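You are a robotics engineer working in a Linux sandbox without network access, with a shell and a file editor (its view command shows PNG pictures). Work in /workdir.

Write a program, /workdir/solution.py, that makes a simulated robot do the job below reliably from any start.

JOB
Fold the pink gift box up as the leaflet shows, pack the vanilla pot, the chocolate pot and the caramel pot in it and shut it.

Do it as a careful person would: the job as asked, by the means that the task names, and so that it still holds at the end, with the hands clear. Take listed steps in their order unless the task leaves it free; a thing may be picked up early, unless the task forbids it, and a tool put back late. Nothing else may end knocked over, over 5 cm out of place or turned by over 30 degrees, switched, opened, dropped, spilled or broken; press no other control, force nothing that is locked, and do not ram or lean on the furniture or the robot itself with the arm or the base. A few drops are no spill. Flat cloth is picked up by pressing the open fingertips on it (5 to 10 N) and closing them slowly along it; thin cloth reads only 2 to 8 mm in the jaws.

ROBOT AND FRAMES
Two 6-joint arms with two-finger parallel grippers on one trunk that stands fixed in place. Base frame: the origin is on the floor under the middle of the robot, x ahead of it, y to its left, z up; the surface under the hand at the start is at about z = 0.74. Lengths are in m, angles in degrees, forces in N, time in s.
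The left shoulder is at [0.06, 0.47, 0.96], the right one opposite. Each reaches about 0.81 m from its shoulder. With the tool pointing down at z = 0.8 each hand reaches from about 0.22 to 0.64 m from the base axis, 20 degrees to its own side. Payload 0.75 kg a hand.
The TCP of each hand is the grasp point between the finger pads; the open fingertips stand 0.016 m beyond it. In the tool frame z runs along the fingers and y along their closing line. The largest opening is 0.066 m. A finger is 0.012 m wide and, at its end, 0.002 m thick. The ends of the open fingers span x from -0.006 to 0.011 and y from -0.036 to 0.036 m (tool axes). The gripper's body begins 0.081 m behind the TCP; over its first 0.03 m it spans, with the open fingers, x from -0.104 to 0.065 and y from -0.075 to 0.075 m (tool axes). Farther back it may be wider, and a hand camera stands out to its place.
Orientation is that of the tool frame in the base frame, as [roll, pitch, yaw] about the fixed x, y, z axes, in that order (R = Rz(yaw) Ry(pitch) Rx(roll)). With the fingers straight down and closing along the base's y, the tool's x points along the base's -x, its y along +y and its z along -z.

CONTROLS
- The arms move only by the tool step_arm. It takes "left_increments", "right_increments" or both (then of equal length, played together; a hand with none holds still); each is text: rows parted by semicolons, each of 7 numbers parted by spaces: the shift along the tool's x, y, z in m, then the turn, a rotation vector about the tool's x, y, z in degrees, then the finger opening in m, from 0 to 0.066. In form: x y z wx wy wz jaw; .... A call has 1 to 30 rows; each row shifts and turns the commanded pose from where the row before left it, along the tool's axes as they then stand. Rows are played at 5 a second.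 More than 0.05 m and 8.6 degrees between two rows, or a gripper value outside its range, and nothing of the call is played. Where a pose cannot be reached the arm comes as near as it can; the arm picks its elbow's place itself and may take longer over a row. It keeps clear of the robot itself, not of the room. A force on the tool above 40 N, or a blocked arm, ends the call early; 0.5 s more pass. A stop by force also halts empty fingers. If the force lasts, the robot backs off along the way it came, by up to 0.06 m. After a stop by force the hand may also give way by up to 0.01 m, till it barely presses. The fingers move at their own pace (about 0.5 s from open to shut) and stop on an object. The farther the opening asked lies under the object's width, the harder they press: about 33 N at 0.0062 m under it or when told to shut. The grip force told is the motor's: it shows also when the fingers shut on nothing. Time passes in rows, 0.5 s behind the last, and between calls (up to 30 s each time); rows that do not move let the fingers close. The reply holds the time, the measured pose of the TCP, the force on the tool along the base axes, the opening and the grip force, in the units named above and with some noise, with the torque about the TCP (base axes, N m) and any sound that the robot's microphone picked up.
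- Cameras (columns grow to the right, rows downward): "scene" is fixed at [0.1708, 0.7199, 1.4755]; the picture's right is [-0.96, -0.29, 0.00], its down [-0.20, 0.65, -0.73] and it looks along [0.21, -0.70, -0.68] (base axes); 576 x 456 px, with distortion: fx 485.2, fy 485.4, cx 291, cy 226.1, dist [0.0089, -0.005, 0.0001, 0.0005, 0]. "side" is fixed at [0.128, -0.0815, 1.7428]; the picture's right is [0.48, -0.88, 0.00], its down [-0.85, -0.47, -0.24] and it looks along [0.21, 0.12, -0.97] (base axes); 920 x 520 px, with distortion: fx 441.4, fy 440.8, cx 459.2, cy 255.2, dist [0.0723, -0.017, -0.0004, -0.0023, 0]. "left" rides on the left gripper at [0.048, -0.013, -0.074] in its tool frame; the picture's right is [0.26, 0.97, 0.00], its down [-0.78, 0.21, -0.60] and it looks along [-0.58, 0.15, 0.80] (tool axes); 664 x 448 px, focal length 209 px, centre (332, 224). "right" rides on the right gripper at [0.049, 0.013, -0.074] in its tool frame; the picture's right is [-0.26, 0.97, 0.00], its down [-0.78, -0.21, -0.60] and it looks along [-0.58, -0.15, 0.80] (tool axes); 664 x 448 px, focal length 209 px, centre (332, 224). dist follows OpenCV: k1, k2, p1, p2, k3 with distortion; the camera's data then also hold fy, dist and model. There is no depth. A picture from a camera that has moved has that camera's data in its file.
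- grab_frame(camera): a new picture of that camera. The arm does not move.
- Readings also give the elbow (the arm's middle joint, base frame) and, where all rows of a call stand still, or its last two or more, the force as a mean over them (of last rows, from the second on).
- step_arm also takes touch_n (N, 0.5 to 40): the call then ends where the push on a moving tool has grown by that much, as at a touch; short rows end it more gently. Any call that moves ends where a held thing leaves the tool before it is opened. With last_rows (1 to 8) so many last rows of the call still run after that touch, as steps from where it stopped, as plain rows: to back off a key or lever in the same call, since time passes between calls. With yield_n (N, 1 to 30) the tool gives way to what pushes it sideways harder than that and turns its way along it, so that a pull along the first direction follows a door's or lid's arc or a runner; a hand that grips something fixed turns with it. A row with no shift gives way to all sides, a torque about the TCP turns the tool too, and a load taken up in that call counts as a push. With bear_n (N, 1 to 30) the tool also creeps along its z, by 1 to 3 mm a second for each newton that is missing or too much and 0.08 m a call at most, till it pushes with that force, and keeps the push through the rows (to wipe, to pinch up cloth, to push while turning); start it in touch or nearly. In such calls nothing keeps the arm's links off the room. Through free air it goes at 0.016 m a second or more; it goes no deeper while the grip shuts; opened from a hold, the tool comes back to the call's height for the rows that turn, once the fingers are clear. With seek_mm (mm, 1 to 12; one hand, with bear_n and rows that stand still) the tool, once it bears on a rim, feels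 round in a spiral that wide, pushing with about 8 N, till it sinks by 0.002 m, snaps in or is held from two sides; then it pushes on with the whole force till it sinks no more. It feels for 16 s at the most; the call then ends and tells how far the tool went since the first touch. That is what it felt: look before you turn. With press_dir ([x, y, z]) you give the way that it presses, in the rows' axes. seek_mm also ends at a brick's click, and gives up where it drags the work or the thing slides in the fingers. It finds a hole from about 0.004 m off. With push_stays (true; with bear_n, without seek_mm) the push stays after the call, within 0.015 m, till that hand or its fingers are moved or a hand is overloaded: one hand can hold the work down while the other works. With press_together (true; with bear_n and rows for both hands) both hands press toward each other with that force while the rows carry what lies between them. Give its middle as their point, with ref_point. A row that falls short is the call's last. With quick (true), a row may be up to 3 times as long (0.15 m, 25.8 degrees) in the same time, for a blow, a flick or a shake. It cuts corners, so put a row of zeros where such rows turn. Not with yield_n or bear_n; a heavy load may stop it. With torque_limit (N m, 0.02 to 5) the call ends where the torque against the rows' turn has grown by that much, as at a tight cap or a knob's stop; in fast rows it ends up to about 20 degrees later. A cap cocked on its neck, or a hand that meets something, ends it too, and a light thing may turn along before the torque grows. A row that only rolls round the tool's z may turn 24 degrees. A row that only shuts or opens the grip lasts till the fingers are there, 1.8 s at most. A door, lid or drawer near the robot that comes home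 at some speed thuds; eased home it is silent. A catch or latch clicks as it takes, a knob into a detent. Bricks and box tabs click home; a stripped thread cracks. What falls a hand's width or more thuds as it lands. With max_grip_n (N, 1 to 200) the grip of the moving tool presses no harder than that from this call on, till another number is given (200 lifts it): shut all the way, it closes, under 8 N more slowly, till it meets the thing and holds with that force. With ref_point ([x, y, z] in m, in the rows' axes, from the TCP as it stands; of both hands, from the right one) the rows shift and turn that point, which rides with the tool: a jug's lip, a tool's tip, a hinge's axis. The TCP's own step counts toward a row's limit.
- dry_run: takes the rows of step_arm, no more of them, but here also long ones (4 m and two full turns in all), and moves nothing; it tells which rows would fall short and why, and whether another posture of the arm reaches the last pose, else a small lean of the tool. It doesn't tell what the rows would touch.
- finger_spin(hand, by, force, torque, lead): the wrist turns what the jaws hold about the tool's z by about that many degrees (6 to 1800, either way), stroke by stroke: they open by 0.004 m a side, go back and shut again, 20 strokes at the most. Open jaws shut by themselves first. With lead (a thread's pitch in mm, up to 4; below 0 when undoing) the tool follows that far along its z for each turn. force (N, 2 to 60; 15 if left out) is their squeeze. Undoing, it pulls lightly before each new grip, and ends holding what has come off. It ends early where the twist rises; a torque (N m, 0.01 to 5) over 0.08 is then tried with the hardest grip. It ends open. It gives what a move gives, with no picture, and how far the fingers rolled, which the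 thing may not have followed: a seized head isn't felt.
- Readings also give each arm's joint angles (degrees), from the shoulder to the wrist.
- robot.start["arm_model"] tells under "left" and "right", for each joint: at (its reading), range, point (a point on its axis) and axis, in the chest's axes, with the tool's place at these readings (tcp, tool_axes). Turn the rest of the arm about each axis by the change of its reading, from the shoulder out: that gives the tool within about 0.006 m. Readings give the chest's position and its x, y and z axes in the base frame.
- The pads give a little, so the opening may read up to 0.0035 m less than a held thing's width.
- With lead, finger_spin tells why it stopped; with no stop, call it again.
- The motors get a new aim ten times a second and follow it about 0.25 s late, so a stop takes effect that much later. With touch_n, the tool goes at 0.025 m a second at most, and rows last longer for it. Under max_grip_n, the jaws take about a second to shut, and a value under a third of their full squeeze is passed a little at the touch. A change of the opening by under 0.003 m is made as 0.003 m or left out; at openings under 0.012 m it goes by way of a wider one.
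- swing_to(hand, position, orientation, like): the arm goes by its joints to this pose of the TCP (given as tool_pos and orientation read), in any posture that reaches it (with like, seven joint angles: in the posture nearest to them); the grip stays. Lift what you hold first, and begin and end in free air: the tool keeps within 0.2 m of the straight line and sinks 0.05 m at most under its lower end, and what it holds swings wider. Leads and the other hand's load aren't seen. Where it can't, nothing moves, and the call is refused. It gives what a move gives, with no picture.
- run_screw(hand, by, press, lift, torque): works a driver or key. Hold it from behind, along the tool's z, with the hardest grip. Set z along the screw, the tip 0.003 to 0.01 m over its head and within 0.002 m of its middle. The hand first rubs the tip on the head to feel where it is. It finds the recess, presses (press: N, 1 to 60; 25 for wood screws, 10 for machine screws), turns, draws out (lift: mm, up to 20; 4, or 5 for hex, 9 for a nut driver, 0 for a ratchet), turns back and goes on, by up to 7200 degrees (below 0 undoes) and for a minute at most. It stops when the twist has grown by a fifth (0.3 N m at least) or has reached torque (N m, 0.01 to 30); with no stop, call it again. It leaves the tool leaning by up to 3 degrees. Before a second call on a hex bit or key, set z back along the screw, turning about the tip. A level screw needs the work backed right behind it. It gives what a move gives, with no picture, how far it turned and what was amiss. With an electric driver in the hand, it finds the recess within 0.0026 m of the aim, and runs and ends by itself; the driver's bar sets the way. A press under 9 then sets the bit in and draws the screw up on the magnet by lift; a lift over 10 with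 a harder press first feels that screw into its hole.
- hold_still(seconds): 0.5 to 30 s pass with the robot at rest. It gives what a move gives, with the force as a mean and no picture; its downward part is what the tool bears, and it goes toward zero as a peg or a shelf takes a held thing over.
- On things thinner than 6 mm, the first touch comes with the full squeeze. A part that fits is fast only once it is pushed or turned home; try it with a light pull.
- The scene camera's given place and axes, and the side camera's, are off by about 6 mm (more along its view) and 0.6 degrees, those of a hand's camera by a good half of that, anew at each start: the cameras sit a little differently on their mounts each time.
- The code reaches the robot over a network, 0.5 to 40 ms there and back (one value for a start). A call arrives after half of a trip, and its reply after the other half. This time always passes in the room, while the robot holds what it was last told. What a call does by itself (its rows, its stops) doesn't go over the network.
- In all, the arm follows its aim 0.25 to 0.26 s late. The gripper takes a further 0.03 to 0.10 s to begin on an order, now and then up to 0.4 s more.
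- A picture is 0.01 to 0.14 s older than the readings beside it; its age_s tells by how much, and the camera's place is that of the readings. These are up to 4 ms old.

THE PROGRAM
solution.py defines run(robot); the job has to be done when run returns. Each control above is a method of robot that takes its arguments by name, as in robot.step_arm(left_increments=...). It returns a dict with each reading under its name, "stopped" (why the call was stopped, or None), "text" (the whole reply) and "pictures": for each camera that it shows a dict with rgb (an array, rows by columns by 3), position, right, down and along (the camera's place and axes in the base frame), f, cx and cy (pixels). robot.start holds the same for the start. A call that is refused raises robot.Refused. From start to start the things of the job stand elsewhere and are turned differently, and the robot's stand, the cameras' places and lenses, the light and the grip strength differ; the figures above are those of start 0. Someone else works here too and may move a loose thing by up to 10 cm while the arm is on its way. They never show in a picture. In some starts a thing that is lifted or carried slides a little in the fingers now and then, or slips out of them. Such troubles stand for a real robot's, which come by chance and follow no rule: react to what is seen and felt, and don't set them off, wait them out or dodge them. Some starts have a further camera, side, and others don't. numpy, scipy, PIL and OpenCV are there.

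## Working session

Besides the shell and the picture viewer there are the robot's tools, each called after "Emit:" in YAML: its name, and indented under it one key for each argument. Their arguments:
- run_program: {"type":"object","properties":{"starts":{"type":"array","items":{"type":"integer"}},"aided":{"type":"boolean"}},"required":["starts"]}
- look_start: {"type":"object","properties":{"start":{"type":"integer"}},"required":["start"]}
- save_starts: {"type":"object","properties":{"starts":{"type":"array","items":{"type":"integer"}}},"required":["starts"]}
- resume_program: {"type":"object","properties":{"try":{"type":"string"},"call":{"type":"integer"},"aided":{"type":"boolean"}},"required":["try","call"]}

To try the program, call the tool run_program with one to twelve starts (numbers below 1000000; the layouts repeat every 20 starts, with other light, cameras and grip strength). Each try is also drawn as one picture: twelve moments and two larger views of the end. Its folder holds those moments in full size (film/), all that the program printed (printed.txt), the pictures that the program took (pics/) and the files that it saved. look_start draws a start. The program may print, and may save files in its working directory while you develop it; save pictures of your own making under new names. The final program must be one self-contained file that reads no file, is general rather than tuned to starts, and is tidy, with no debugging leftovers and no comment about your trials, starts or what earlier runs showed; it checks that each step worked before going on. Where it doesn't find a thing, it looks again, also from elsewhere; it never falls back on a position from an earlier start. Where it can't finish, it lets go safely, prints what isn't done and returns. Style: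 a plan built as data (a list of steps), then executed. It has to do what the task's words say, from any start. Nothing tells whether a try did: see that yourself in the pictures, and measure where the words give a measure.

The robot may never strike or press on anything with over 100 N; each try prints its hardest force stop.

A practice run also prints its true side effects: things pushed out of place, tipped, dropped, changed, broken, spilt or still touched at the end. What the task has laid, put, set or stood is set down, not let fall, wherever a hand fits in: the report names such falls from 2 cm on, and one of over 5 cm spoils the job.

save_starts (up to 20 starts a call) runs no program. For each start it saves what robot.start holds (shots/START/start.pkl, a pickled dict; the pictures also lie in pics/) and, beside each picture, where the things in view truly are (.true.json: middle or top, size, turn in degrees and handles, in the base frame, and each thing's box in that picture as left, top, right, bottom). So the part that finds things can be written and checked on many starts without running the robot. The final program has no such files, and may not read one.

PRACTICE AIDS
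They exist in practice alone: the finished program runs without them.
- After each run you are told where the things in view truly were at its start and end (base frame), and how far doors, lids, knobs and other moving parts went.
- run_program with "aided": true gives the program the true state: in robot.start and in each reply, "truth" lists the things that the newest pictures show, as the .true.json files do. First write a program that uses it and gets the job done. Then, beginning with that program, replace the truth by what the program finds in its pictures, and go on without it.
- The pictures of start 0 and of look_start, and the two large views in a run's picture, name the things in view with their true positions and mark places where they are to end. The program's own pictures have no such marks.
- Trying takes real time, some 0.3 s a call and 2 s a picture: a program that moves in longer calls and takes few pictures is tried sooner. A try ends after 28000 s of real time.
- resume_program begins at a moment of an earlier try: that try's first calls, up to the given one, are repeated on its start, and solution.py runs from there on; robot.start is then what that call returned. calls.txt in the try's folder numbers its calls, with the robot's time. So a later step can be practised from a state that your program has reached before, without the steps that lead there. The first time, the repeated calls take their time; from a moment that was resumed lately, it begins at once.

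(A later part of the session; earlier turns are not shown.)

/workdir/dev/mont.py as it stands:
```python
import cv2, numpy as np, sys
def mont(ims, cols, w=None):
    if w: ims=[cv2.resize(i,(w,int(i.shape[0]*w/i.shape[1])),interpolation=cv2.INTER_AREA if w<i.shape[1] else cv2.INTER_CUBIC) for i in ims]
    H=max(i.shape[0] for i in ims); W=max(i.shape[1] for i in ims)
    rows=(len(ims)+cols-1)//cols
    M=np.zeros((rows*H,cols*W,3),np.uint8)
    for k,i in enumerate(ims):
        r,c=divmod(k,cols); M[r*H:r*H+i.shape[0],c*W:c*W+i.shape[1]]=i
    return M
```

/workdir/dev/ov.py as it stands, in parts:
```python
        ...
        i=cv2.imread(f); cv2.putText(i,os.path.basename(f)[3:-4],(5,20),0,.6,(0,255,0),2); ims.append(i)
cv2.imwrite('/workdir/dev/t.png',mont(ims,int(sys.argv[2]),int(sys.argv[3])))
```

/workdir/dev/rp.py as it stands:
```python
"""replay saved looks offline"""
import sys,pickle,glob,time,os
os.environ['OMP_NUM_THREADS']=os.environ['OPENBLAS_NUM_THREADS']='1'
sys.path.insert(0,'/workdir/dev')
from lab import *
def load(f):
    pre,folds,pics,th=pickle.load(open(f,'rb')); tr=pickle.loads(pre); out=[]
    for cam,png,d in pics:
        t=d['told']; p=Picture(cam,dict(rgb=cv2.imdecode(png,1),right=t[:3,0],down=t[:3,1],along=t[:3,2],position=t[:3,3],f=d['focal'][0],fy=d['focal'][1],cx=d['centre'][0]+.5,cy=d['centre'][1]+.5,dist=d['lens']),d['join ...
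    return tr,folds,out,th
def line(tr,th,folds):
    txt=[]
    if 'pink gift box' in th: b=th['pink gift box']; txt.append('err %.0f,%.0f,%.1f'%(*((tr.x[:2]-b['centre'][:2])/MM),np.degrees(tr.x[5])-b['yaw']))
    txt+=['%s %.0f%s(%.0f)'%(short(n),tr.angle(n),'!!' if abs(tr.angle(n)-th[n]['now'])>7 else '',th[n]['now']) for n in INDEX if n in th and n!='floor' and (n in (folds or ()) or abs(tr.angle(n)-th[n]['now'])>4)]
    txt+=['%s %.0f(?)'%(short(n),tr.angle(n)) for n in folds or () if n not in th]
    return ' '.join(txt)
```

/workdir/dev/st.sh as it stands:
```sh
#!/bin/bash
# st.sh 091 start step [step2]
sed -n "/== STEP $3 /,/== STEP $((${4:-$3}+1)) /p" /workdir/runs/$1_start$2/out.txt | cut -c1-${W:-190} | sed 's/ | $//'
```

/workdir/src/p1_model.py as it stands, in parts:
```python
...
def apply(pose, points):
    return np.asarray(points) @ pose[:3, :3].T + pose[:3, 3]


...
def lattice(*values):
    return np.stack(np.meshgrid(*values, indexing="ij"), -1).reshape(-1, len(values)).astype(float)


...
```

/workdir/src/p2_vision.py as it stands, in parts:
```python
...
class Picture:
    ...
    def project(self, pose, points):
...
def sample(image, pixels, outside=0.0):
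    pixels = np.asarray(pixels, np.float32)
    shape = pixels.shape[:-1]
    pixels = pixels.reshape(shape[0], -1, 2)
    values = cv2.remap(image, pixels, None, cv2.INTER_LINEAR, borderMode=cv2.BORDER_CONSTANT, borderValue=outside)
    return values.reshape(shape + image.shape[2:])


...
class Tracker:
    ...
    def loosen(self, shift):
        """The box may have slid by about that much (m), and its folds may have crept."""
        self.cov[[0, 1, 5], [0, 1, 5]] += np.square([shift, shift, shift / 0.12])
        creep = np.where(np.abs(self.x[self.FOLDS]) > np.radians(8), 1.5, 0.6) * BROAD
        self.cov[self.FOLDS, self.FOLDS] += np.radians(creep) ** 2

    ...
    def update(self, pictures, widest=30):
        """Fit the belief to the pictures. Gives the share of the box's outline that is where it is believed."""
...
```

```bash
cd /workdir; W=190 dev/st.sh 091 4 15 16 | grep -v "let_go" | sed -n '8,100p' | sed 's/ look / L /' | awk '{ $1=$1; print }'
```

```text
320 stand_wall:225 l -103,21,114 e2.0,-1.5,1.2 j66.0/0
321 L stand_wall:225 l 143/165 err -1,5,0.9 B 71!!(81)
322 stand_wall:228 l -104,21,14 e-1.7,-0.8,1.8 j29.9/0 | box 370,156,741 -97 t0
323 stand_wall:228 l -103,21,14 e0.5,-1.7,-1.1 j29.9/0
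324 stand_wall:229 l -104,21,14 e0.0,2.0,0.4 j0.9/29 | box 371,158,741 -97 t0 lbe=91
325 stand_wall:230 l -103,18,2 e0.8,6.1,10.5 j0.9/29 F0,3,15 | B=84 F=87
326 stand_wall:233 l -103,18,2 e0.7,6.3,10.0 j0.9/28 F-2,-1,39
327 raise_end:57 r 217,0,114 e1.4,-0.2,0.2 j66.0/0
328 L raise_end:57 r 114/142 err -5,4,1.6
329 raise_end:58 r 217,0,29 e-0.2,-0.3,-2.7 j29.9/0
330 raise_end:59 r 217,0,14 e-3.9,1.0,6.6 j29.0/0
331 raise_end:59 r 217,-0,14 e-4.4,1.3,5.0 j28.5/0
332 raise_end:61 r 184,0,40 e-4.0,-0.8,2.0 j1.2/29 | box 369,157,744 -97 t2 lo=2 ri=43 ro=8 rt=7
333 raise_end:66 r 116,-0,100 e3.9,0.6,-7.3 j0.9/29 | box 368,156,742 -97 t1 ri=16 ro=76 rt=-1
334 raise_end:68 l -66,-1,11 e-6.0,2.7,-0.7 j0.9/29 F-6,-3,4 r 157,-2,93 e7.7,3.9,-8.2 j0.9/29 F-2,2,-1 | box 354,127,741 -91 t0 lfe=88 ri=28 ro=62 rt=3
335 raise_end:69 l -109,23,9 e-0.5,-0.4,-0.0 j0.9/29 F-1,-1,22
337 raise_end:71 r 154,-0,84 e6.7,4.4,-3.9 j40.0/0 | ri=25 ro=35 rt=1
338 raise_end:72 r 169,-4,119 e2.6,0.8,-4.6 j55.9/0 | B=92
339 raise_end:73 r 171,-3,114 e1.8,-1.3,-2.2 j66.0/0
341 L raise_end:73 r 85/109 s 187/191 err -3,3,0.8 ro 37(35) ri 23(25)
== STEP 16 lock the right end wall @ 341 31:36
342 roll_over:82 r 195,0,122 e4.1,3.7,-2.4 j0.0/22
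344 roll_over:82 r 195,-0,122 e0.2,-0.5,-1.0 j0.0/22
345 roll_over:83 r 195,-0,72 e1.1,-0.6,-4.3 j0.0/23
346 roll_over:87 r 130,-0,90 e0.4,0.6,-1.6 j0.0/23 | ri=30 ro=62 rt=4
347 roll_over:87 r 112,-0,71 e0.2,1.0,0.4 j44.9/0 | ri=49 ro=72 rt=12
348 roll_over:87 r 93,0,53 e-0.1,0.9,1.5 j46.0/0 | ri=73 ro=84 rt=14
349 roll_over:87 r 88,-0,41 e-1.8,-0.7,3.6 j38.4/1 | ri=102 ro=90 rt=11
350 roll_over:88 r 92,-0,41 e-0.7,0.1,-0.0 j30.4/0 | rbe=92 ri=117
351 L roll_over:91 r 73/82 err -3,4,1.2 ri 123(117)
352 slide_down:99 r 103,-0,44 e-3.2,-0.0,0.2 j10.8/11 | rbe=90 ri=140 rt=20
353 slide_down:100 r 103,-0,44 e-0.9,-3.2,0.6 j5.7/16 | box 353,127,743 -91 t1 ri=130 rt=47
354 slide_down:102 r 103,-0,42 e0.4,-4.0,-5.2 j5.7/17 F-5,2,20 | box 353,127,741 -91 t0 ri=126 rt=54
355 slide_down:105 r 103,-0,41 e0.8,-6.5,-17.3 j5.5/16 F-14,7,19 | ri=124 rt=55
356 slide_down:105 r 103,-0,40 e0.9,-7.1,-17.7 j5.5/16 F-9,5,19
357 slide_down:105 r 103,-0,39 e1.2,-7.5,-18.2 j5.5/17 F-7,3,19 | ri=122 rt=58
358 slide_down:105 r 103,-0,37 e1.5,-8.2,-18.7 j5.5/17 F-13,6,19
359 slide_down:105 r 103,-0,35 e1.5,-8.5,-17.9 j5.5/17 F-10,4,19 | ri=120 rt=60
360 roll_strip:116 r 98,-0,50 e2.4,-2.3,-5.3 j29.7/0 | ri=118 rt=48
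361 roll_strip:118 r 98,-0,50 e0.1,1.1,3.0 j29.7/0
362 roll_strip:119 r 100,0,47 e2.0,4.3,3.9 j15.2/20 F0,1,23 | ri=103 ro=88
363 roll_strip:122 r 99,-0,45 e2.5,4.6,5.9 j12.0/29 F9,-5,12 | ri=108 rt=53
364 roll_strip:122 r 99,0,43 e1.5,5.0,7.5 j10.1/25 F11,-5,14 | ri=116 ro=90 rt=58
365 roll_strip:122 r 99,-0,42 e1.3,5.7,8.5 j9.2/22 F14,-8,25 | rt=60
366 roll_strip:122 r 100,-0,40 e0.9,6.5,8.9 j8.3/21 F10,-5,29 | rt=65
367 roll_strip:122 r 101,-0,39 e0.6,6.8,9.6 j7.1/22 F12,-5,24 | ri=114 rt=66
369 roll_strip:126 r 103,-0,45 e1.5,-2.7,-4.6 j30.1/0 | rt=62
370 slide_down:99 r 103,-0,44 e1.3,-0.4,-3.4 j8.5/1 | ri=121 rt=58
371 slide_down:100 r 103,-0,44 e-0.5,-1.4,0.9 j5.3/17 | box 353,127,743 -91 t1 ri=124 rt=56
372 slide_down:102 r 103,-0,42 e0.5,-1.8,-3.7 j5.5/18 F-1,-0,21 | box 353,127,741 -91 t0
373 slide_down:105 r 103,-0,41 e1.1,-3.5,-13.1 j5.5/18 F-0,1,19
374 slide_down:105 r 103,-0,40 e1.0,-4.0,-13.9 j5.5/18 F-1,0,20 | ri=121 rt=59
375 slide_down:105 r 103,-0,39 e1.3,-4.6,-14.6 j5.5/18 F-0,0,21
376 slide_down:105 r 103,-0,37 e1.3,-4.9,-15.3 j5.5/18 F-13,7,20 | ri=118 rt=62
377 slide_down:105 r 103,-0,35 e1.4,-5.2,-13.9 j5.5/18 F-12,5,20 | ri=117 rt=63
378 roll_strip:116 r 98,-0,50 e1.2,-1.7,-3.3 j29.4/0 | ri=114 rt=53
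379 roll_strip:118 r 98,-0,50 e1.4,-1.3,-3.0 j29.4/0
380 roll_strip:119 r 100,0,47 e1.3,1.5,1.0 j18.2/20 F3,-3,21 | ri=94 ro=88 rt=58
381 roll_strip:122 r 99,-0,45 e1.7,1.8,3.4 j14.5/21 F8,-4,8 | ri=99 rt=61
382 roll_strip:122 r 99,0,43 e1.6,2.6,4.1 j12.6/29 F6,-2,7 | ri=102 rt=67
383 roll_strip:122 r 99,-0,42 e1.5,3.3,5.2 j10.8/30 F15,-9,23 | ro=90 rt=74
384 roll_strip:122 r 100,-0,40 e1.4,3.7,6.3 j9.2/27 F14,-8,26
385 roll_strip:122 r 101,-0,39 e1.0,4.2,7.1 j7.6/22 F14,-8,23
387 roll_strip:126 r 103,-0,45 e0.0,-1.0,-1.8 j29.7/0 | ri=87 rt=71
388 slide_down:99 r 103,-0,44 e0.7,2.1,1.2 j9.0/1 | ri=106 rt=68
389 slide_down:100 r 103,-0,44 e-0.7,0.0,2.3 j5.5/17 | ri=115 rt=65
390 slide_down:102 r 103,-0,42 e-0.1,-1.8,-5.0 j6.0/16 F-5,3,18
391 slide_down:105 r 103,-0,41 e0.4,-5.9,-17.9 j5.7/16 F-13,8,17 | ri=113 rt=67
392 slide_down:105 r 103,-0,40 e0.6,-7.0,-19.3 j5.7/16 F-6,3,18 | ri=111 rt=69
393 slide_down:105 r 103,-0,39 e0.6,-7.3,-19.6 j5.7/16 F-4,2,18 | ri=110 rt=71
394 slide_down:105 r 103,-0,37 e0.7,-8.1,-19.2 j5.7/16 F-12,5,18 | ri=108 rt=72
395 slide_down:105 r 103,-0,35 e1.0,-8.3,-20.2 j5.7/16 F-16,7,17
396 roll_strip:116 r 98,-0,50 e1.6,-2.2,-3.8 j29.4/0 | rt=58
397 roll_strip:118 r 98,0,50 e1.1,1.0,-0.4 j29.4/0
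398 roll_strip:119 r 100,0,47 e1.5,0.9,1.5 j17.0/19 F4,-4,23 | ri=87 ro=88 rt=64
399 roll_strip:122 r 99,-0,45 e1.1,1.6,2.9 j14.0/25 F7,-4,8 | rt=75
400 roll_strip:122 r 99,0,43 e1.4,2.5,4.5 j12.2/20 F10,-5,10 | rt=78
401 roll_strip:122 r 99,-0,42 e0.4,3.4,4.9 j10.8/29 F13,-6,24 | ri=92 ro=90 rt=80
402 roll_strip:122 r 100,-0,40 e0.4,4.0,6.0 j9.2/29 F12,-6,22
403 roll_strip:122 r 101,-0,39 e0.1,4.1,7.0 j7.8/29 F12,-7,24
405 roll_strip:126 r 103,-0,45 e-1.2,-2.3,-2.0 j29.7/0 | ri=89 rt=78
406 slide_down:99 r 103,-0,44 e-0.1,1.0,0.5 j6.2/6 | ri=109 rt=72
407 slide_down:100 r 103,-0,44 e-1.2,0.4,1.3 j5.7/13
408 slide_down:102 r 103,-0,42 e-0.5,-1.9,-7.7 j6.2/15 F-10,6,16
409 slide_down:105 r 103,-0,41 e0.1,-6.9,-19.8 j6.0/14 F-11,6,15
410 slide_down:105 r 103,-0,40 e0.1,-8.2,-21.9 j6.0/14 F-3,3,14 | ri=106 rt=74
411 slide_down:105 r 103,-0,39 e0.4,-9.0,-22.0 j6.0/14 F-12,5,14
412 slide_down:105 r 103,-0,37 e0.7,-9.5,-21.6 j6.0/14 F-9,3,15
413 slide_down:105 r 103,-0,35 e0.6,-10.1,-20.6 j6.0/14 F-10,5,16
414 roll_strip:116 r 98,-0,50 e2.1,-2.4,-4.0 j29.2/0 | rt=63
415 roll_strip:118 r 98,0,50 e2.1,-1.0,-3.9 j29.2/0
416 roll_strip:119 r 100,0,47 e0.0,-1.0,2.1 j15.9/22 F4,-4,23 | ri=96 rt=65
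417 roll_strip:122 r 99,-0,45 e0.4,0.4,3.6 j13.1/29 F8,-5,6 | ri=89 rt=77
```

```bash
cd /workdir; grep -l -i "click" runs/*/out.txt runs/*/printed.txt 2>/dev/null | tr '\n' ' '; echo; sed -n '/^def slide_down/,/^def [a-z_]*pot/p' dev/s3.py | cut -c1-230 | head -90
```

```text
runs/075_start6/out.txt runs/078_start6/out.txt runs/081_start6/out.txt runs/091_start4/out.txt runs/091_start4/printed.txt 
```

```bash
cd /workdir; for r in 075 078 081; do echo "#### $r"; grep -n -i "click" runs/${r}_start6/out.txt | cut -c1-150; done; echo; cut -c1-210 runs/081_start6/out.txt | head -40; grep -n "^def " dev/s3.py | tr '\n' ' ' | cut -c1-2500
```

```text
#### 075
5:282 TEXT ['heard: click']
#### 078
8:362 TEXT ['heard: click']
#### 081
7:329 TEXT ['heard: click']

323 l -98,-8,50 e -1.7,-0.0,-0.0 F -1,2,4 j29.2/0 | 342,122,741 -89 t0 F=88 lfe=89 li=78 lo=90 lt=32 lw=12 rfe=90 ri=84 ro=90 rt=96
324 l -98,-8,50 e -1.6,1.3,-0.4 F -4,-4,2 j29.2/0 | 342,122,741 -89 t0 F=88 lfe=90 li=78 lo=90 lt=32 lw=12 rfe=90 ri=84 ro=90 rt=96
325 l -100,-8,47 e -1.5,2.0,0.3 F -1,-0,1 j21.8/1 | 342,122,741 -89 t0 F=88 lfe=90 li=86 lo=90 lt=34 lw=12 rfe=90 ri=84 ro=90 rt=96
326 l -100,-8,47 e -4.0,2.4,0.1 F -3,1,16 j18.0/22 | 342,122,741 -89 t0 F=88 lfe=89 li=105 lo=88 lt=40 lw=12 rfe=90 ri=84 ro=90 rt=96
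327 l -99,-8,45 e -2.9,2.3,2.1 F -7,-4,10 j15.0/25 | 342,122,741 -89 t0 F=88 lfe=89 li=113 lo=89 lt=51 lw=12 rfe=90 ri=84 ro=90 rt=96
328 l -99,-8,43 e -2.3,2.6,2.8 F -7,-5,11 j13.3/21 | 342,122,741 -89 t0 F=88 lfe=90 li=107 lo=90 lt=73 lw=12 rfe=90 ri=84 ro=90 rt=96
329 TEXT ['heard: click']
329 l -99,-8,42 e -2.4,2.7,3.1 F -7,-5,12 j10.9/28 | 342,122,741 -89 t0 F=88 lfe=89 li=84 lo=90 lt=97 lw=12 rfe=90 ri=84 ro=90 rt=96
330 l -100,-8,40 e -1.7,2.8,4.0 F -7,-5,13 j9.5/28 | 342,122,741 -89 t0 F=88 lfe=90 li=84 lo=90 lt=97 lw=12 rfe=90 ri=84 ro=90 rt=96
331 l -101,-8,39 e -1.5,2.9,4.7 F -9,-6,24 j7.5/28 | 342,122,741 -89 t0 F=88 lfe=89 li=84 lo=90 lt=97 lw=12 rfe=90 ri=84 ro=90 rt=96
MARK 332 
4:def ramp(a,b,rate): return np.linspace(a,b,int(abs(b-a)/rate)+2)[1:] 5:def lifted(spot,d): return (np.add(spot[0],d if not np.isscalar(d) else (0,0,d)),)+tuple(spot[1:]) 6:def back_off(spot,d): return (spot[0]-d*spot[1][:,2],)+tuple(spot[1:3]) 7:def pry(b,h,edge,out,yaw,roll,grip,press): 26:def wall_frame(wall,t): 29:def flat(b,h,edge,out,yaw,roll,grip,press): 32:def front_push(t,gap=0,f=0): 36:def fold_front(b,t0=18,top=151): 45:def wall_axes(t,tilt,rise=0): 48:def under(t,u=-80,s=115,w=6,W=60): 51:def ear_grip(t,W=0,out=0,r=30.5,s=26,tilt=45): 55:def press_on(b,h,at,R,f=14): 59:def raise_back(b): 70:def overfold_back(b,t0=55,top=151,hold=8): 82:def ear_push(h,wall,t,phi,gap=0): 90:def fold_ear(b,h,wall,top=150): 99:def e2(a): return np.array([cos(a),sin(a)]) 100:def inner_point(to,ab,r): return np.array([105.8,.75])+55.9*e2(to)+5*e2(to+5)+r*e2(ab) 101:def end_spot(h,o,w,W,lean,jaw=None): 105:def outer_tip(h,p,W,lean,jaw=None): return end_spot(h,*(np.array(p)-W*e2(-lean)),W,lean,jaw) 106:def lift_end(b,h,top=80,shift=None): 119:def close_end(b,h): 128:def lid_grip(t,al,W=0,out=0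,u=-84,s=20,tilt=40): 132:def hold(b,h,f=14): press_on(b,h,*HOLD[h],f) 133:def unhold(b,h): 136:def overfold_lid(b,t0=52,top=151,lean=-65): 152:def ear_pinch(wall,t,W=0,up=0,f=0): 155:def stand_wall(b,wall,stay=False,top=94): 162:def ridge(to,tt): return np.array([105.8,.75])+55.9*e2(to)+5*e2(to+tt) 163:def ridge_spot(h,to,tt,gap=0,f=0,fa=90,lean=15,v=0): 166:def lock_spot(side,to,tt,lean,roll,reach,gap=0,f=0,fa=90,inset=2,W=60,v=36): 173:def lock_end(b,side,h=L): 186:def shift_box(b,d,hands=HANDS,f=4): 190:def crease_spot(h,to,tt,slope,lean,gap=0,f=0,fa=90,r=7): 195:def crease_top(b,h): 206:def roll_in(b,h): 215:def top_spot(h,to,tt,lean,gap=0,f=0,fa=90,inset=2): 219:def press_top(b,h,to=52,tt=29): 230:def stagger(h,lean,reach,rise=25,W=60): 235:def prop_spot(h,to,gap=0,f=0,W=60,r=46): 239:def press_top(b,h,to=52,W=60): 252:def edge_spot(h,p,lean,f=0,fa=90): 256:def press_top(b,h,to=52): 269:def pinch_spot(h,tip,W,lean,jaw=None,f=0,fi=0,v=0): 273:def ridge_gap(tip,tt,lean): return (np.array(tip)-ridge(90,tt))@e2(-lean)+.75 274:def ridge_roll(b,h,to=52,lean=46,r=42,f=10,grip=200,v=0): 288:def ridge_press(b,h,lean=56,r=48,f=22,v=10): 296:def ear_to_floor(b,f=16): 300:def raise_outer(b,h,to=52,lean=46,r=44,v=0,W=54): 307:def squeeze_roll(b,h,lean=56,r=44,f=14,v=0): 314:def deep_pinch(t,W=0,up=0,f=0,r=33,s=2.6): 317:def stand_deep(b,t=80,top=92,f=16): 324:def pinch_spot(h,tip,W,lean
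```

```bash
cd /workdir; for r in 075 078 079 080; do echo "#### $r"; sed -E 's/ F=[0-9]+//; s/ (lw|lfe|rfe|lbe|rbe|L|T|rw|B)=-?[0-9]+//g' runs/${r}_start6/out.txt | cut -c1-150 | head -32; done; sed -n '324,410p' dev/s3.py | cut -c1-200
```

```text
#### 075
o 104.12051391620152
279 r 102,10,62 e -0.5,-0.4,-0.9 F -2,1,3 j0.0/21 | 342,121,741 -89 t0 li=24 lt=1 ri=102 ro=90 rt=77
280 r 102,10,59 e 0.2,-0.7,0.1 F 6,-3,4 j0.0/20 | 342,121,741 -89 t0 li=24 lt=1 ri=102 ro=90 rt=77
281 r 102,10,58 e 0.4,-0.6,-0.2 F 1,-0,13 j0.0/21 | 342,121,741 -89 t0 li=24 lt=1 ri=92 ro=90 rt=87
282 TEXT ['heard: click']
282 r 102,10,57 e -0.8,-0.5,-0.2 F 4,-2,21 j0.0/20 | 342,121,741 -89 t0 li=24 lt=1 ri=84 ro=90 rt=96
283 r 102,10,57 e -0.7,-0.3,-0.2 F 3,-1,25 j0.0/20 | 342,121,741 -89 t0 li=24 lt=1 ri=84 ro=90 rt=96
284 r 102,10,56 e -0.6,-0.3,0.7 F 3,-1,34 j0.0/21 | 342,121,741 -89 t0 li=24 lt=1 ri=84 ro=90 rt=96
MARK 284 
286 r 102,10,100 e -2.6,-1.5,3.2 F -1,0,-4 j49.3/0 | 342,121,741 -89 t0 li=24 lt=1 ri=85 ro=90 rt=95
look 287 right 175/196 box 339.0,123.0,739.8 -88.3 99.8,8.3,103.4 | 342,121,741 -89 t0 li=24 lt=1 ri=85 ro=90 rt=95
look 289 right 172/193 box 338.9,123.1,739.9 -88.2 97.3,9.4,112.1 | 342,121,741 -89 t0 li=24 lt=1 ri=85 ro=90 rt=95
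342,121,741 -89 t0 li=24 lt=1 ri=85 ro=90 rt=95
#### 078
look 355 left 226/264 box 340.3,124.8,739.8 -89.3 -98.2,-3.2,101.6 | 342,124,741 -90 t0 li=83 lo=86 lt=52 ri=85 ro=90 rt=96
356 l -92,-8,43 e -1.2,-1.4,-4.8 F 1,1,3 j39.8/0 | 342,123,741 -89 t0 li=83 lo=86 lt=52 ri=85 ro=90 rt=96
357 l -91,-8,43 e -2.3,-1.4,-4.9 F -1,0,-5 j33.7/1 | 342,123,741 -89 t0 li=83 lo=87 lt=52 ri=85 ro=90 rt=96
358 l -103,-8,44 e 0.6,-0.1,-0.3 F 5,4,-5 j8.8/0 | 344,122,741 -89 t0 li=112 lo=90 lt=64 ri=85 ro=90 rt=96
359 l -103,-8,44 e 0.5,-1.3,0.1 F 4,1,-0 j5.4/18 | 343,123,741 -90 t0 li=116 lo=90 lt=64 ri=85 ro=90 rt=96
360 l -103,-8,43 e 0.5,-1.7,0.2 F 1,-1,15 j5.4/18 | 342,123,741 -90 t0 li=116 lo=90 lt=64 ri=85 ro=90 rt=96
361 l -103,-8,41 e 0.7,-1.4,0.8 F 2,-2,23 j6.1/19 | 342,123,741 -90 t0 li=101 lo=90 lt=80 ri=85 ro=90 rt=96
362 TEXT ['heard: click']
362 l -103,-8,39 e -0.1,-2.0,-2.5 F 3,0,23 j6.1/16 | 342,123,741 -90 t0 li=91 lo=90 lt=89 ri=85 ro=90 rt=96
363 l -103,-8,36 e -0.2,-2.5,-1.5 F 3,0,24 j6.1/16 | 342,123,741 -90 t0 li=91 lo=90 lt=90 ri=85 ro=90 rt=96
364 l -103,-8,33 e 0.3,-2.5,-2.4 F 4,-0,23 j6.1/16 | 342,123,741 -90 t0 li=90 lo=90 lt=90 ri=85 ro=90 rt=96
365 l -103,-8,30 e 0.3,-2.4,-2.2 F 5,-0,24 j6.1/16 | 342,123,741 -90 t0 li=90 lo=90 lt=91 ri=85 ro=90 rt=96
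#### 079
308 l -102,-8,58 e -0.0,-1.6,0.2 F -3,-4,4 j54.1/0 | 343,122,741 -89 t0 li=56 lo=82 lt=12 ri=85 ro=90 rt=96
309 l -93,-8,53 e 1.5,0.2,2.9 F 0,-1,-2 j46.2/0 | 343,122,741 -89 t0 li=64 lo=90 lt=12 ri=85 ro=90 rt=96
310 l -88,-8,48 e 1.1,1.8,2.0 F -3,-3,2 j41.5/0 | 343,122,741 -89 t0 li=85 lo=90 lt=12 ri=85 ro=90 rt=96
311 l -88,-8,41 e -0.6,0.7,0.5 F -4,-4,2 j38.4/0 | 343,122,741 -89 t0 li=107 lo=90 lt=11 ri=84 ro=90 rt=96
312 l -92,-8,41 e -0.5,1.2,0.4 F -4,-3,2 j29.9/1 | 343,122,741 -89 t0 li=119 lo=88 lt=10 ri=84 ro=90 rt=96
look 313 left 150/155 box 340.8,123.3,740.0 -88.8 -93.8,-7.6,42.8 | 343,122,741 -89 t0 li=119 lo=88 lt=10 ri=84 ro=90 rt=96
MARK 313 
314 l -103,-8,44 e 2.4,2.5,1.0 F 9,6,-4 j10.5/9 | 344,121,742 -90 t0 li=141 lo=90 lt=16 ri=84 ro=90 rt=96
315 l -103,-8,44 e 0.8,0.2,1.1 F 5,4,-4 j6.5/21 | 342,122,742 -89 t0 li=132 lo=90 lt=40 ri=84 ro=90 rt=96
MARK 315 
316 l -103,-8,43 e -0.3,-0.8,-0.7 F 1,-1,13 j5.4/15 | 342,122,741 -89 t0 li=127 lo=90 lt=53 ri=84 ro=90 rt=96
317 l -103,-8,42 e -0.2,-0.9,-0.6 F 2,-1,22 j5.4/16 | 342,122,741 -89 t0 li=125 lo=90 lt=54 ri=84 ro=90 rt=96
318 l -103,-8,41 e -0.4,-1.4,-3.7 F 3,2,21 j5.4/15 | 342,122,741 -89 t0 li=124 lo=90 lt=55 ri=84 ro=90 rt=96
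319 l -103,-8,40 e -0.2,-1.7,-3.5 F 8,4,22 j5.4/15 | 342,122,741 -89 t0 li=124 lo=90 lt=56 ri=84 ro=90 rt=96
320 l -103,-8,39 e -0.4,-2.0,-4.1 F 6,4,21 j5.4/16 | 342,122,741 -89 t0 li=124 lo=90 lt=56 ri=84 ro=90 rt=96
321 l -103,-8,38 e -0.5,-2.1,-4.3 F 5,1,22 j5.4/16 | 342,122,741 -89 t0 li=123 lo=90 lt=57 ri=84 ro=90 rt=96
322 l -103,-8,37 e -0.9,-2.6,-4.5 F 8,4,22 j5.4/16 | 342,122,741 -89 t0 li=122 lo=90 lt=57 ri=84 ro=90 rt=96
MARK 322 
323 l -103,-8,32 e -0.2,-2.5,-1.8 F 5,2,24 j5.8/16 | 342,122,741 -89 t0 li=122 lo=90 lt=58 ri=84 ro=90 rt=96
324 l -103,-8,32 e 0.4,-3.2,-3.7 F 7,2,22 j7.1/17 | 342,122,741 -89 t0 li=121 lo=90 lt=59 ri=84 ro=90 rt=96
325 l -103,-8,32 e -0.2,-3.1,-5.9 F 7,5,18 j5.4/16 | 342,122,741 -89 t0 li=120 lo=90 lt=60 ri=84 ro=90 rt=96
326 l -103,-8,31 e -0.9,-3.3,-6.5 F 5,3,17 j5.4/15 | 342,122,741 -89 t0 li=119 lo=90 lt=61 ri=84 ro=90 rt=96
327 l -103,-8,31 e -1.1,-3.3,-6.7 F 4,2,18 j6.5/18 | 342,123,741 -89 t0 li=119 lo=90 lt=61 ri=84 ro=90 rt=96
#### 080
32.35355547467733
323 l -102,-8,37 e -1.3,-3.0,-4.2 F 6,7,3 j6.1/17 | 341,122,741 -89 t0 li=125 lo=90 lt=55 ri=84 ro=90 rt=96
324 l -100,-8,38 e -1.2,-4.2,-5.4 F 3,3,8 j10.2/18 | 341,122,741 -89 t0 li=130 lo=90 lt=42 ri=84 ro=90 rt=96
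325 l -99,-8,40 e -1.0,-5.2,-7.1 F 4,2,8 j14.6/18 | 341,122,741 -89 t0 li=135 lo=90 lt=27 ri=84 ro=90 rt=96
326 l -99,-8,42 e -0.8,-5.4,-7.9 F 5,4,5 j18.7/18 | 341,123,741 -89 t0 li=143 lo=90 lt=8 ri=84 ro=90 rt=96
327 l -99,-8,44 e -0.5,-5.3,-7.5 F 2,3,9 j22.1/19 | 341,123,741 -89 t0 li=152 lo=90 lt=-11 ri=84 ro=90 rt=96
328 l -100,-8,45 e -0.8,-5.3,-7.2 F 2,4,6 j24.5/17 | 341,123,741 -89 t0 li=156 lo=90 lt=-22 ri=84 ro=90 rt=96
329 l -100,-8,43 e -0.6,-5.1,-5.3 F -0,1,19 j24.5/17 | 341,123,741 -89 t0 li=155 lo=90 lt=-22 ri=84 ro=90 rt=96
330 l -100,-8,43 e -0.6,-5.1,-5.3 F -0,3,20 j24.5/17 | 341,123,741 -89 t0 li=155 lo=90 lt=-22 ri=84 ro=90 rt=96
331 l -100,-8,43 e -0.6,-5.1,-5.4 F -1,3,19 j24.5/17 | 341,123,741 -89 t0 li=155 lo=90 lt=-22 ri=84 ro=90 rt=96
332 l -99,-8,42 e -1.1,-5.0,-3.2 F -5,-6,8 j20.4/15 | 341,123,741 -89 t0 li=149 lo=90 lt=-5 ri=84 ro=90 rt=96
333 l -99,-8,41 e -1.3,-4.6,-1.8 F -5,-5,12 j17.0/16 | 341,122,741 -89 t0 li=144 lo=90 lt=8 ri=84 ro=90 rt=96
334 l -99,-8,39 e -1.0,-4.2,-1.7 F -7,-5,12 j14.6/16 | 341,122,741 -89 t0 li=141 lo=90 lt=16 ri=84 ro=90 rt=96
MARK 334 
def pinch_spot(h,tip,W,lean,jaw=None,f=0,fi=0,v=None):
    k=SIDE[h]; lv=I(lean,[0,28,44],[-13,-2,0]) if h==L else I(lean,[0,20,44],[-18,-8,2])
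    p=np.array(tip)-W/2*e2(-lean); v={L:-8,R_:0}[h] if v is None else v
    return (np.array([k*p[0],v,p[1]]),turn((0,k*np.radians(lean),0))@A(0,0,lv),W if jaw is None else jaw,np.array([-k*fi,0,-f]))
def shut_end(b,h):
    S=lambda *a,**k:pinch_spot(h,*a,**k); N=lambda o,w,W,lean:S(np.array([o,w])+W*e2(-lean),W,lean)
    b.go(h,lifted(N(195,72,0,25),60),N(195,72,0,25),free=True)
    for P in END_PATH[:5]: b.go(h,N(*P),step=.006,swing=4,free=True,quiet=P!=END_PATH[4])
    for tip,W in (((112,34),62),((106.5,34),52),((106,34),38),((106,36),26),((105.8,48),14)):
        b.go(h,S(tip,W,56),step=.004,free=True)
    b.look(h,loosen=(1,.5)); b.mark()
    tip=np.array([105.8,48.75])
    for d,g in ((2,2),(3,6),(4,11),(5,15),(6,19)): b.go(h,S(tip-(0,d),13,56,f=g,fi=2),step=.002)
    tip=np.array([106.,44])
    b.go(h,*[S(tip,ridge_gap(tip,80,56),56,0,18,2)]*4,max_grip_n=200)
    for a in (44,32,20): b.go(h,S(tip,ridge_gap(tip,80,a),a,0,14,2),swing=2)
    b.go(h,S(tip,ridge_gap(tip,80,0),0,0,16),*[S(tip,6,0,0,16)]*3,swing=2,max_grip_n=15)
    for w in (38,30,22,16): b.go(h,S((106,w),6,0,0,21),step=.001)
    b.mark()
    o=abs((inv(b.tracker.desk())@b.tip(h))[0,3]/MM); b.say('o',o)
    T=lambda d,w,j,f=0:S((o+d,w),0,0,j,f)
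    b.go(h,T(0,12,0),T(0,12,14),T(0,14,14),T(0,68,14),T(-2,68,0),T(-2,66,0),T(-2,62,0),max_grip_n=200)
    for w,f in ((59,2),(58,8),(57,14),(57,20)): b.go(h,T(-2,w,0,f),step=.002)
    b.go(h,T(-2,58,0),T(-2,100,0),T(-2,100,50)); b.look(h); b.mark()
def clamp_end(b,h,f=12):
    S=lambda w,j,f=0:pinch_spot(h,(103.3,w),0,0,j,f)
    b.go(h,S(90,30),free=True,quiet=True); b.go(h,S(20,30),free=True,quiet=True); b.go(h,S(6,30),S(4,12),S(3,12,4),quiet=True)
    b.go(h,*[S(2,0,6)]*3,S(2,0,f),max_grip_n=200)
def free_ear(b):
    S=deep_pinch; b.go(L,S(91),S(91,12),S(91,24,4),S(91,24,100))
def lock(b,h,lean=60,grip=17):
    S=lambda *a,**k:pinch_spot(h,*a,**k); G=lambda w,a,tt=30:ridge_gap((106,w),tt,a)
    b.go(h,S((106,16),6,0,0),*[S((106,w),G(w,a)+g,a) for w,a,g in ((18,5,4),(22,20,5),(30,42,6),(40,lean,6),(48,lean,3))],step=.006,swing=4,max_grip_n=grip)
    b.look(h,loosen=(1,.5)); b.mark()
    W=G(48.75,lean)+.5
    for d,g in ((0,0),(2,2),(3,6),(4,11),(5,15),(6,19),(7,21)): b.go(h,S((105.8,48.75-d),W,lean,f=g,fi=2),step=.002)
    tip=(106.,44)
    b.go(h,*[S(tip,G(44,lean,75),lean,0,20,2)]*10)
    for a in (48,36,24,12,0): b.go(h,S(tip,G(44,a,78),a,0,18,2),swing=2)
    for w in (38,30,22,16): b.go(h,S((106,w),6,0,0,21),step=.001)
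    b.mark()
    o=abs((inv(b.tracker.desk())@b.tip(h))[0,3]/MM); b.say('o',o)
    T=lambda d,w,j,f=0:S((o+d,w),0,0,j,f)
    b.go(h,T(0,12,0),T(0,12,14),T(0,14,14),T(0,68,14),T(-1,68,0),T(-1,66,0),T(-1,62,0),max_grip_n=200)
    for w,f in ((59,2),(58,8),(57,14),(57,20)): b.go(h,T(-1,w,0,f),step=.002)
    b.go(h,T(-1,58,0),T(-1,100,0),T(-1,100,50)); b.look(h); b.mark()
def high_clamp(b,h,w=44,lean=-2,grip=17,f=24):
    S=lambda *a,**k:pinch_spot(h,*a,**k)
    b.go(h,S((112,75),40,lean),S((112,w),40,lean),free=True)
    b.go(h,S((107.5,w),34,lean),free=True)
    b.go(h,*[S((107,w),W,lean) for W in (28,22,16,12,9)],free=True,max_grip_n=grip)
    b.go(h,*[S((106.5,w),6.5,lean,0)]*4)
    for d,g in ((1,8),(3,16),(5,f),(8,f),(11,f),(14,f)):
        if not b.go(h,S((106.5,w-d),6.5,lean,0,g),step=.001): b.anchor(h)
def v_roll(b,h,w=44,lean=-2,grip=19):
    S=lambda *a,**k:pinch_spot(h,*a,**k); N=lambda o,w,W,lean:S(np.array([o,w])+W*e2(-lean),W,lean)
    b.go(h,lifted(N(195,72,0,25),60),N(195,72,0,25),free=True,quiet=True)
    for P in END_PATH[:9]: b.go(h,N(*P),step=.006,swing=4,free=True,quiet=P not in END_PATH[5:])
    b.go(h,S((107.5,w-2),32,lean),free=True); b.look(h,loosen=(1,.5)); b.mark()
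    b.go(h,*[S((107,w),W,lean) for W in (28,22,16,12,9)],free=True,max_grip_n=grip)
    b.go(h,*[S((106.5,w),6.5,lean,0)]*14); b.mark()
def slide(b,h,w=44,lean=-2,f=26,n=5):
    S=lambda *a,**k:pinch_spot(h,*a,**k)
    for d,g in [(1,8),(2,16)]+[(3+i,f) for i in range(n)]:
        if not b.go(h,*[S((106.5,w-d),6.5,lean,0,g)]*(6 if g==f else 1),step=.001): b.anchor(h)
def roll_crease(b,h,w0=33,w=38,lean=56,grip=22,f=10,end=12):
    S=lambda *a,**k:pinch_spot(h,*a,**k); G=lambda w,a,tt=30:ridge_gap((106,w),tt,a)
    b.go(h,S((106.5,w0),6,0,0),S((106.5,w0),6,0,12),*[S((106.5,w),G(w,a)+g,a) for a,g in ((5,8),(20,8),(42,8),(lean,8))],step=.006,swing=4,max_grip_n=grip)
    b.go(h,S((106,w),G(w,lean)+8,lean),free=True)
    b.go(h,*[S((106,w),G(w,lean)+g,lean,f=p) for g,p in ((4,0),(0,2))])
    b.go(h,*[S((106,w),G(w,lean,35),lean,0,f)]*5)
    for a in ramp(lean,end,9): b.go(h,S((106,w),G(w,a,min(95,35+1.4*(lean-a))),a,0,f),swing=2)
    b.take(b.robot.hold_still(seconds=6)); b.mark()
def pot_spot(p,R,jaw,up=0,f=0): return (np.add(p,(0,0,34+up))+8*R[:,2],R,jaw,f)
def pack(b,name,u,lean,v=2):
    h=R_; R=A(90,lean,0); get=lambda:apply(inv(b.tracker.desk()),b.robot.th[name]['centre'])/MM-(0,0,21.5)
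    p=get(); b.go(h,pot_spot(p,R,66,95),far=True,free=True); b.look(h); p=get(); b.say(name,p)
    b.settle(h,pot_spot(p,R,66,30),n=1); b.settle(h,pot_spot(p,R,66),n=1)
    b.go(h,*[pot_spot(p,R,W) for W in (58,30,30,30,30,30)],max_grip_n=18)
    b.go(h,pot_spot(p,R,None,8),pot_spot(p,R,None,70),step=.012); b.look(h); b.say(name,get(),b.robot.th[name]['tilt'])
    q=np.array([u,v,1.5])
    b.go(h,pot_spot((p[0],v,p[2]),R,None,70),pot_spot(q,R,None,75),free=True); b.look(h); b.say(name,get(),b.robot.th[name]['tilt'])
    b.settle(h,pot_spot(q,R,None,50),n=1); b.go(h,pot_spot(q,R,None,8),free=True); b.go(h,pot_spot(q,R,None,0),pot_spot(q,R,None,-1,3),step=.003)
    b.go(h,pot_spot(q,R,None,0),*[pot_spot(q,R,56,0)]*3); b.go(h,pot_spot(q,R,56,30),pot_spot(q,R,56,90),step=.012); b.look(h); b.say(name,get(),b.robot.th[name]['tilt']); b.mark()
def here(b,h):
    T=inv(b.tracker.desk())@b.tip(h); return T[:3,3]/MM,T[:3,:3]
def travel(b,h,spot,H=215):
```

```bash
cd /workdir; for r in 074; do echo "#### $r"; sed -E 's/ F=[0-9]+//; s/ (lw|lfe|rfe|lbe|rbe|L|T|rw|B|li|lt)=-?[0-9]+//g; s/ \| [0-9,]+ -[0-9]+ t[0-9]//' runs/${r}_start6/out.txt | cut -c1-120 | head -32; done; cat > dev/r4.py <<'E'
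from rp import *
out=[]
for run,n in (('091_start3',148),('091_start3',151),('091_start2',12),('091_start3',12)):
    tr,folds,pics,th=load('/workdir/runs/%s/look_%03d.pkl'%(run,n)); tr.loosen(.002); tr.update(pics); p=pics[1]
    for (u0,u1) in ((85,125),(200,240)):
        g=lattice(np.arange(u0,u1,.125),np.arange(-20,20,.125),[1.5]).reshape(320,320,3)*MM
        px,_=p.project(tr.eye(p),apply(tr.box(),g)); im=sample(p.rgb,px)[...,::-1].transpose(1,0,2).copy()
        im=np.clip((im.astype(float)-np.percentile(im,.2))/(np.percentile(im,99.8)-np.percentile(im,.2))*255,0,255).astype(np.uint8)
        for k in range(0,40,5): cv2.line(im,(k*8,0),(k*8,10),(0,255,0)); cv2.putText(im,str(u0+k),(k*8,22),0,.35,(0,255,0))
        out.append(im)
from mont import mont
cv2.imwrite('/workdir/dev/t.png',mont(out,4))
E
cd dev; python3 r4.py
```

```text
#### 074
271 r 103,10,44 e 0.5,2.5,0.9 F -3,2,22 j5.8/17 ri=108 ro=90 rt=72
272 r 103,10,42 e 0.9,2.1,-1.1 F -6,4,24 j6.1/17 ri=107 ro=90 rt=73
273 r 103,10,38 e 1.6,1.2,-3.9 F 4,-1,24 j6.5/18 ri=106 ro=90 rt=74
274 r 103,10,32 e 1.4,0.3,-3.9 F -1,1,24 j6.1/17 ri=105 ro=90 rt=75
275 r 103,10,26 e 1.4,-0.4,-4.3 F -2,1,24 j6.1/17 ri=104 ro=90 rt=76
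276 r 103,10,20 e 1.4,-1.0,-4.2 F -2,2,23 j6.1/16 ri=103 ro=90 rt=78
277 r 103,10,16 e 1.4,-1.1,-5.3 F -3,1,24 j6.1/17 ri=102 ro=90 rt=79
278 r 103,10,14 e 1.2,-1.2,-4.0 F -0,0,14 j5.4/28 ri=101 ro=90 rt=79
279 r 103,0,100 e -1.3,-0.2,2.6 F -0,0,-4 j26.2/0 ri=102 ro=90 rt=78
look 280 right 183/207 box 339.3,122.3,739.8 -88.4 101.1,-0.6,102.8 ri=102 ro=90 rt=78
look 282 right 150/165 box 339.3,122.7,739.8 -88.3 98.1,-1.0,111.9 ri=74 ro=52 rt=40
342,121,741 -89 t0 ri=74 ro=52 rt=40
```

View /workdir/dev/t.png

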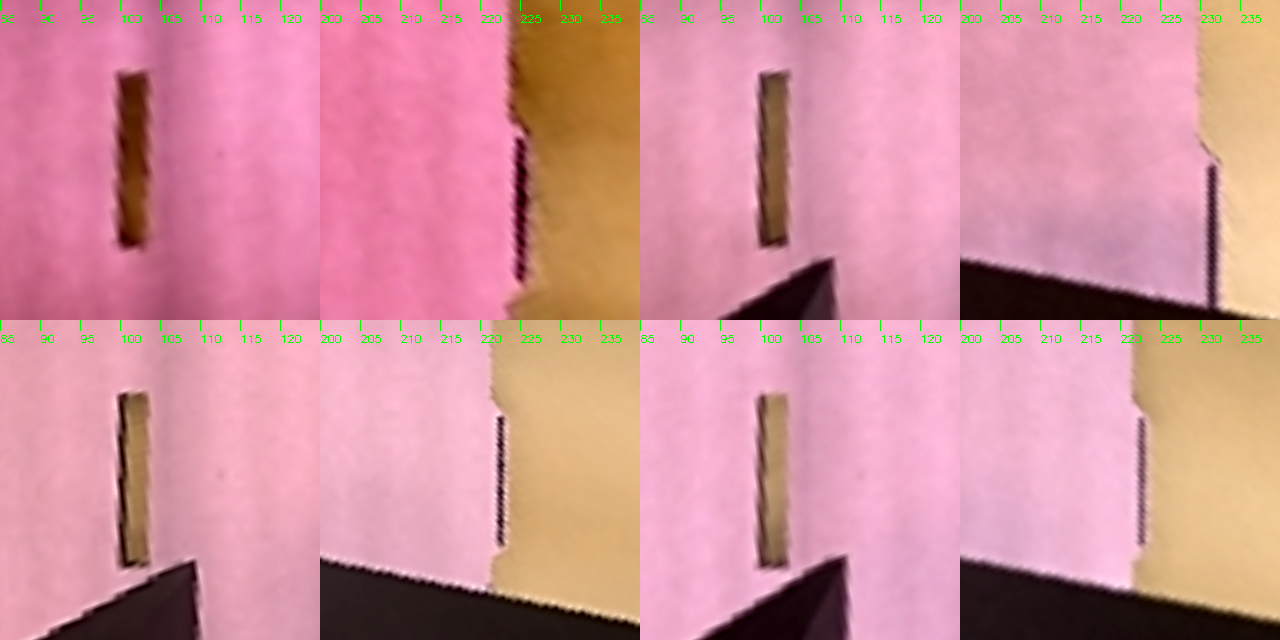

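```bash
cd /workdir; for f in runs/091_start[0247]; do echo $f; grep -E "pry:[0-9]+ l|look pry|TEXT" $f/out.txt | awk '/pry:7[5] /{printf "\n%s %s %s %s :",$1,$4,$5,$7} /pry:77 /{printf " %s",$7} /pry:82 /{printf " RE(%s)",$6} /pry:86 /{printf " %s %s",$6,$7} /TEXT/{printf " STOP"} /look pry:9/{s=$0; sub(/.*err [^ ]* /,"",s); printf "  => %s",substr(s,1,12)}' | cut -c1-150; echo; done; grep -n "job.go(LEFT" src/p5_skills.py | head -5
```

```text
runs/091_start0
  => F 18(21) |   => lw 6(4) |   => lw 18(20) |   => li 25(25) |   => ri 23(23) |  STOP

runs/091_start2
  => F 13(15) |   => lw 16(18) |   => li 24(26) |   => ri 12(6) |   => ri 25(25) | 

runs/091_start4
  => F -2(-0) |   => F 7(7) |   => F 20(23) |   => lw 16(18) |   => li 25(24) |   => ri 24(24) |  STOP STOP STOP

runs/091_start7
  => F 8(8) |   => F 23(26) |   => lw 9(10) |   => lw 21(24) |   => li 23(23) |   => ri 9(6) |   => ri 25(25) | 

76:        job.go(LEFT, aim(66, angle, 1.5), aim(66, angle).pushing(14), step=4)
78:        job.go(LEFT, aim(66, angle).pushing(press))
83:        job.go(LEFT, aim(width, angle, 7))
87:            job.go(LEFT, *[aim(width - 7 * (a / 42) ** 2, a).opened(42).pushing(press) for a in angles])
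91:    job.go(LEFT, aim(width, angle, 0.5).pushing(0.3 * press), aim(wider, angle, 4), aim(wider, angle, 10),
```

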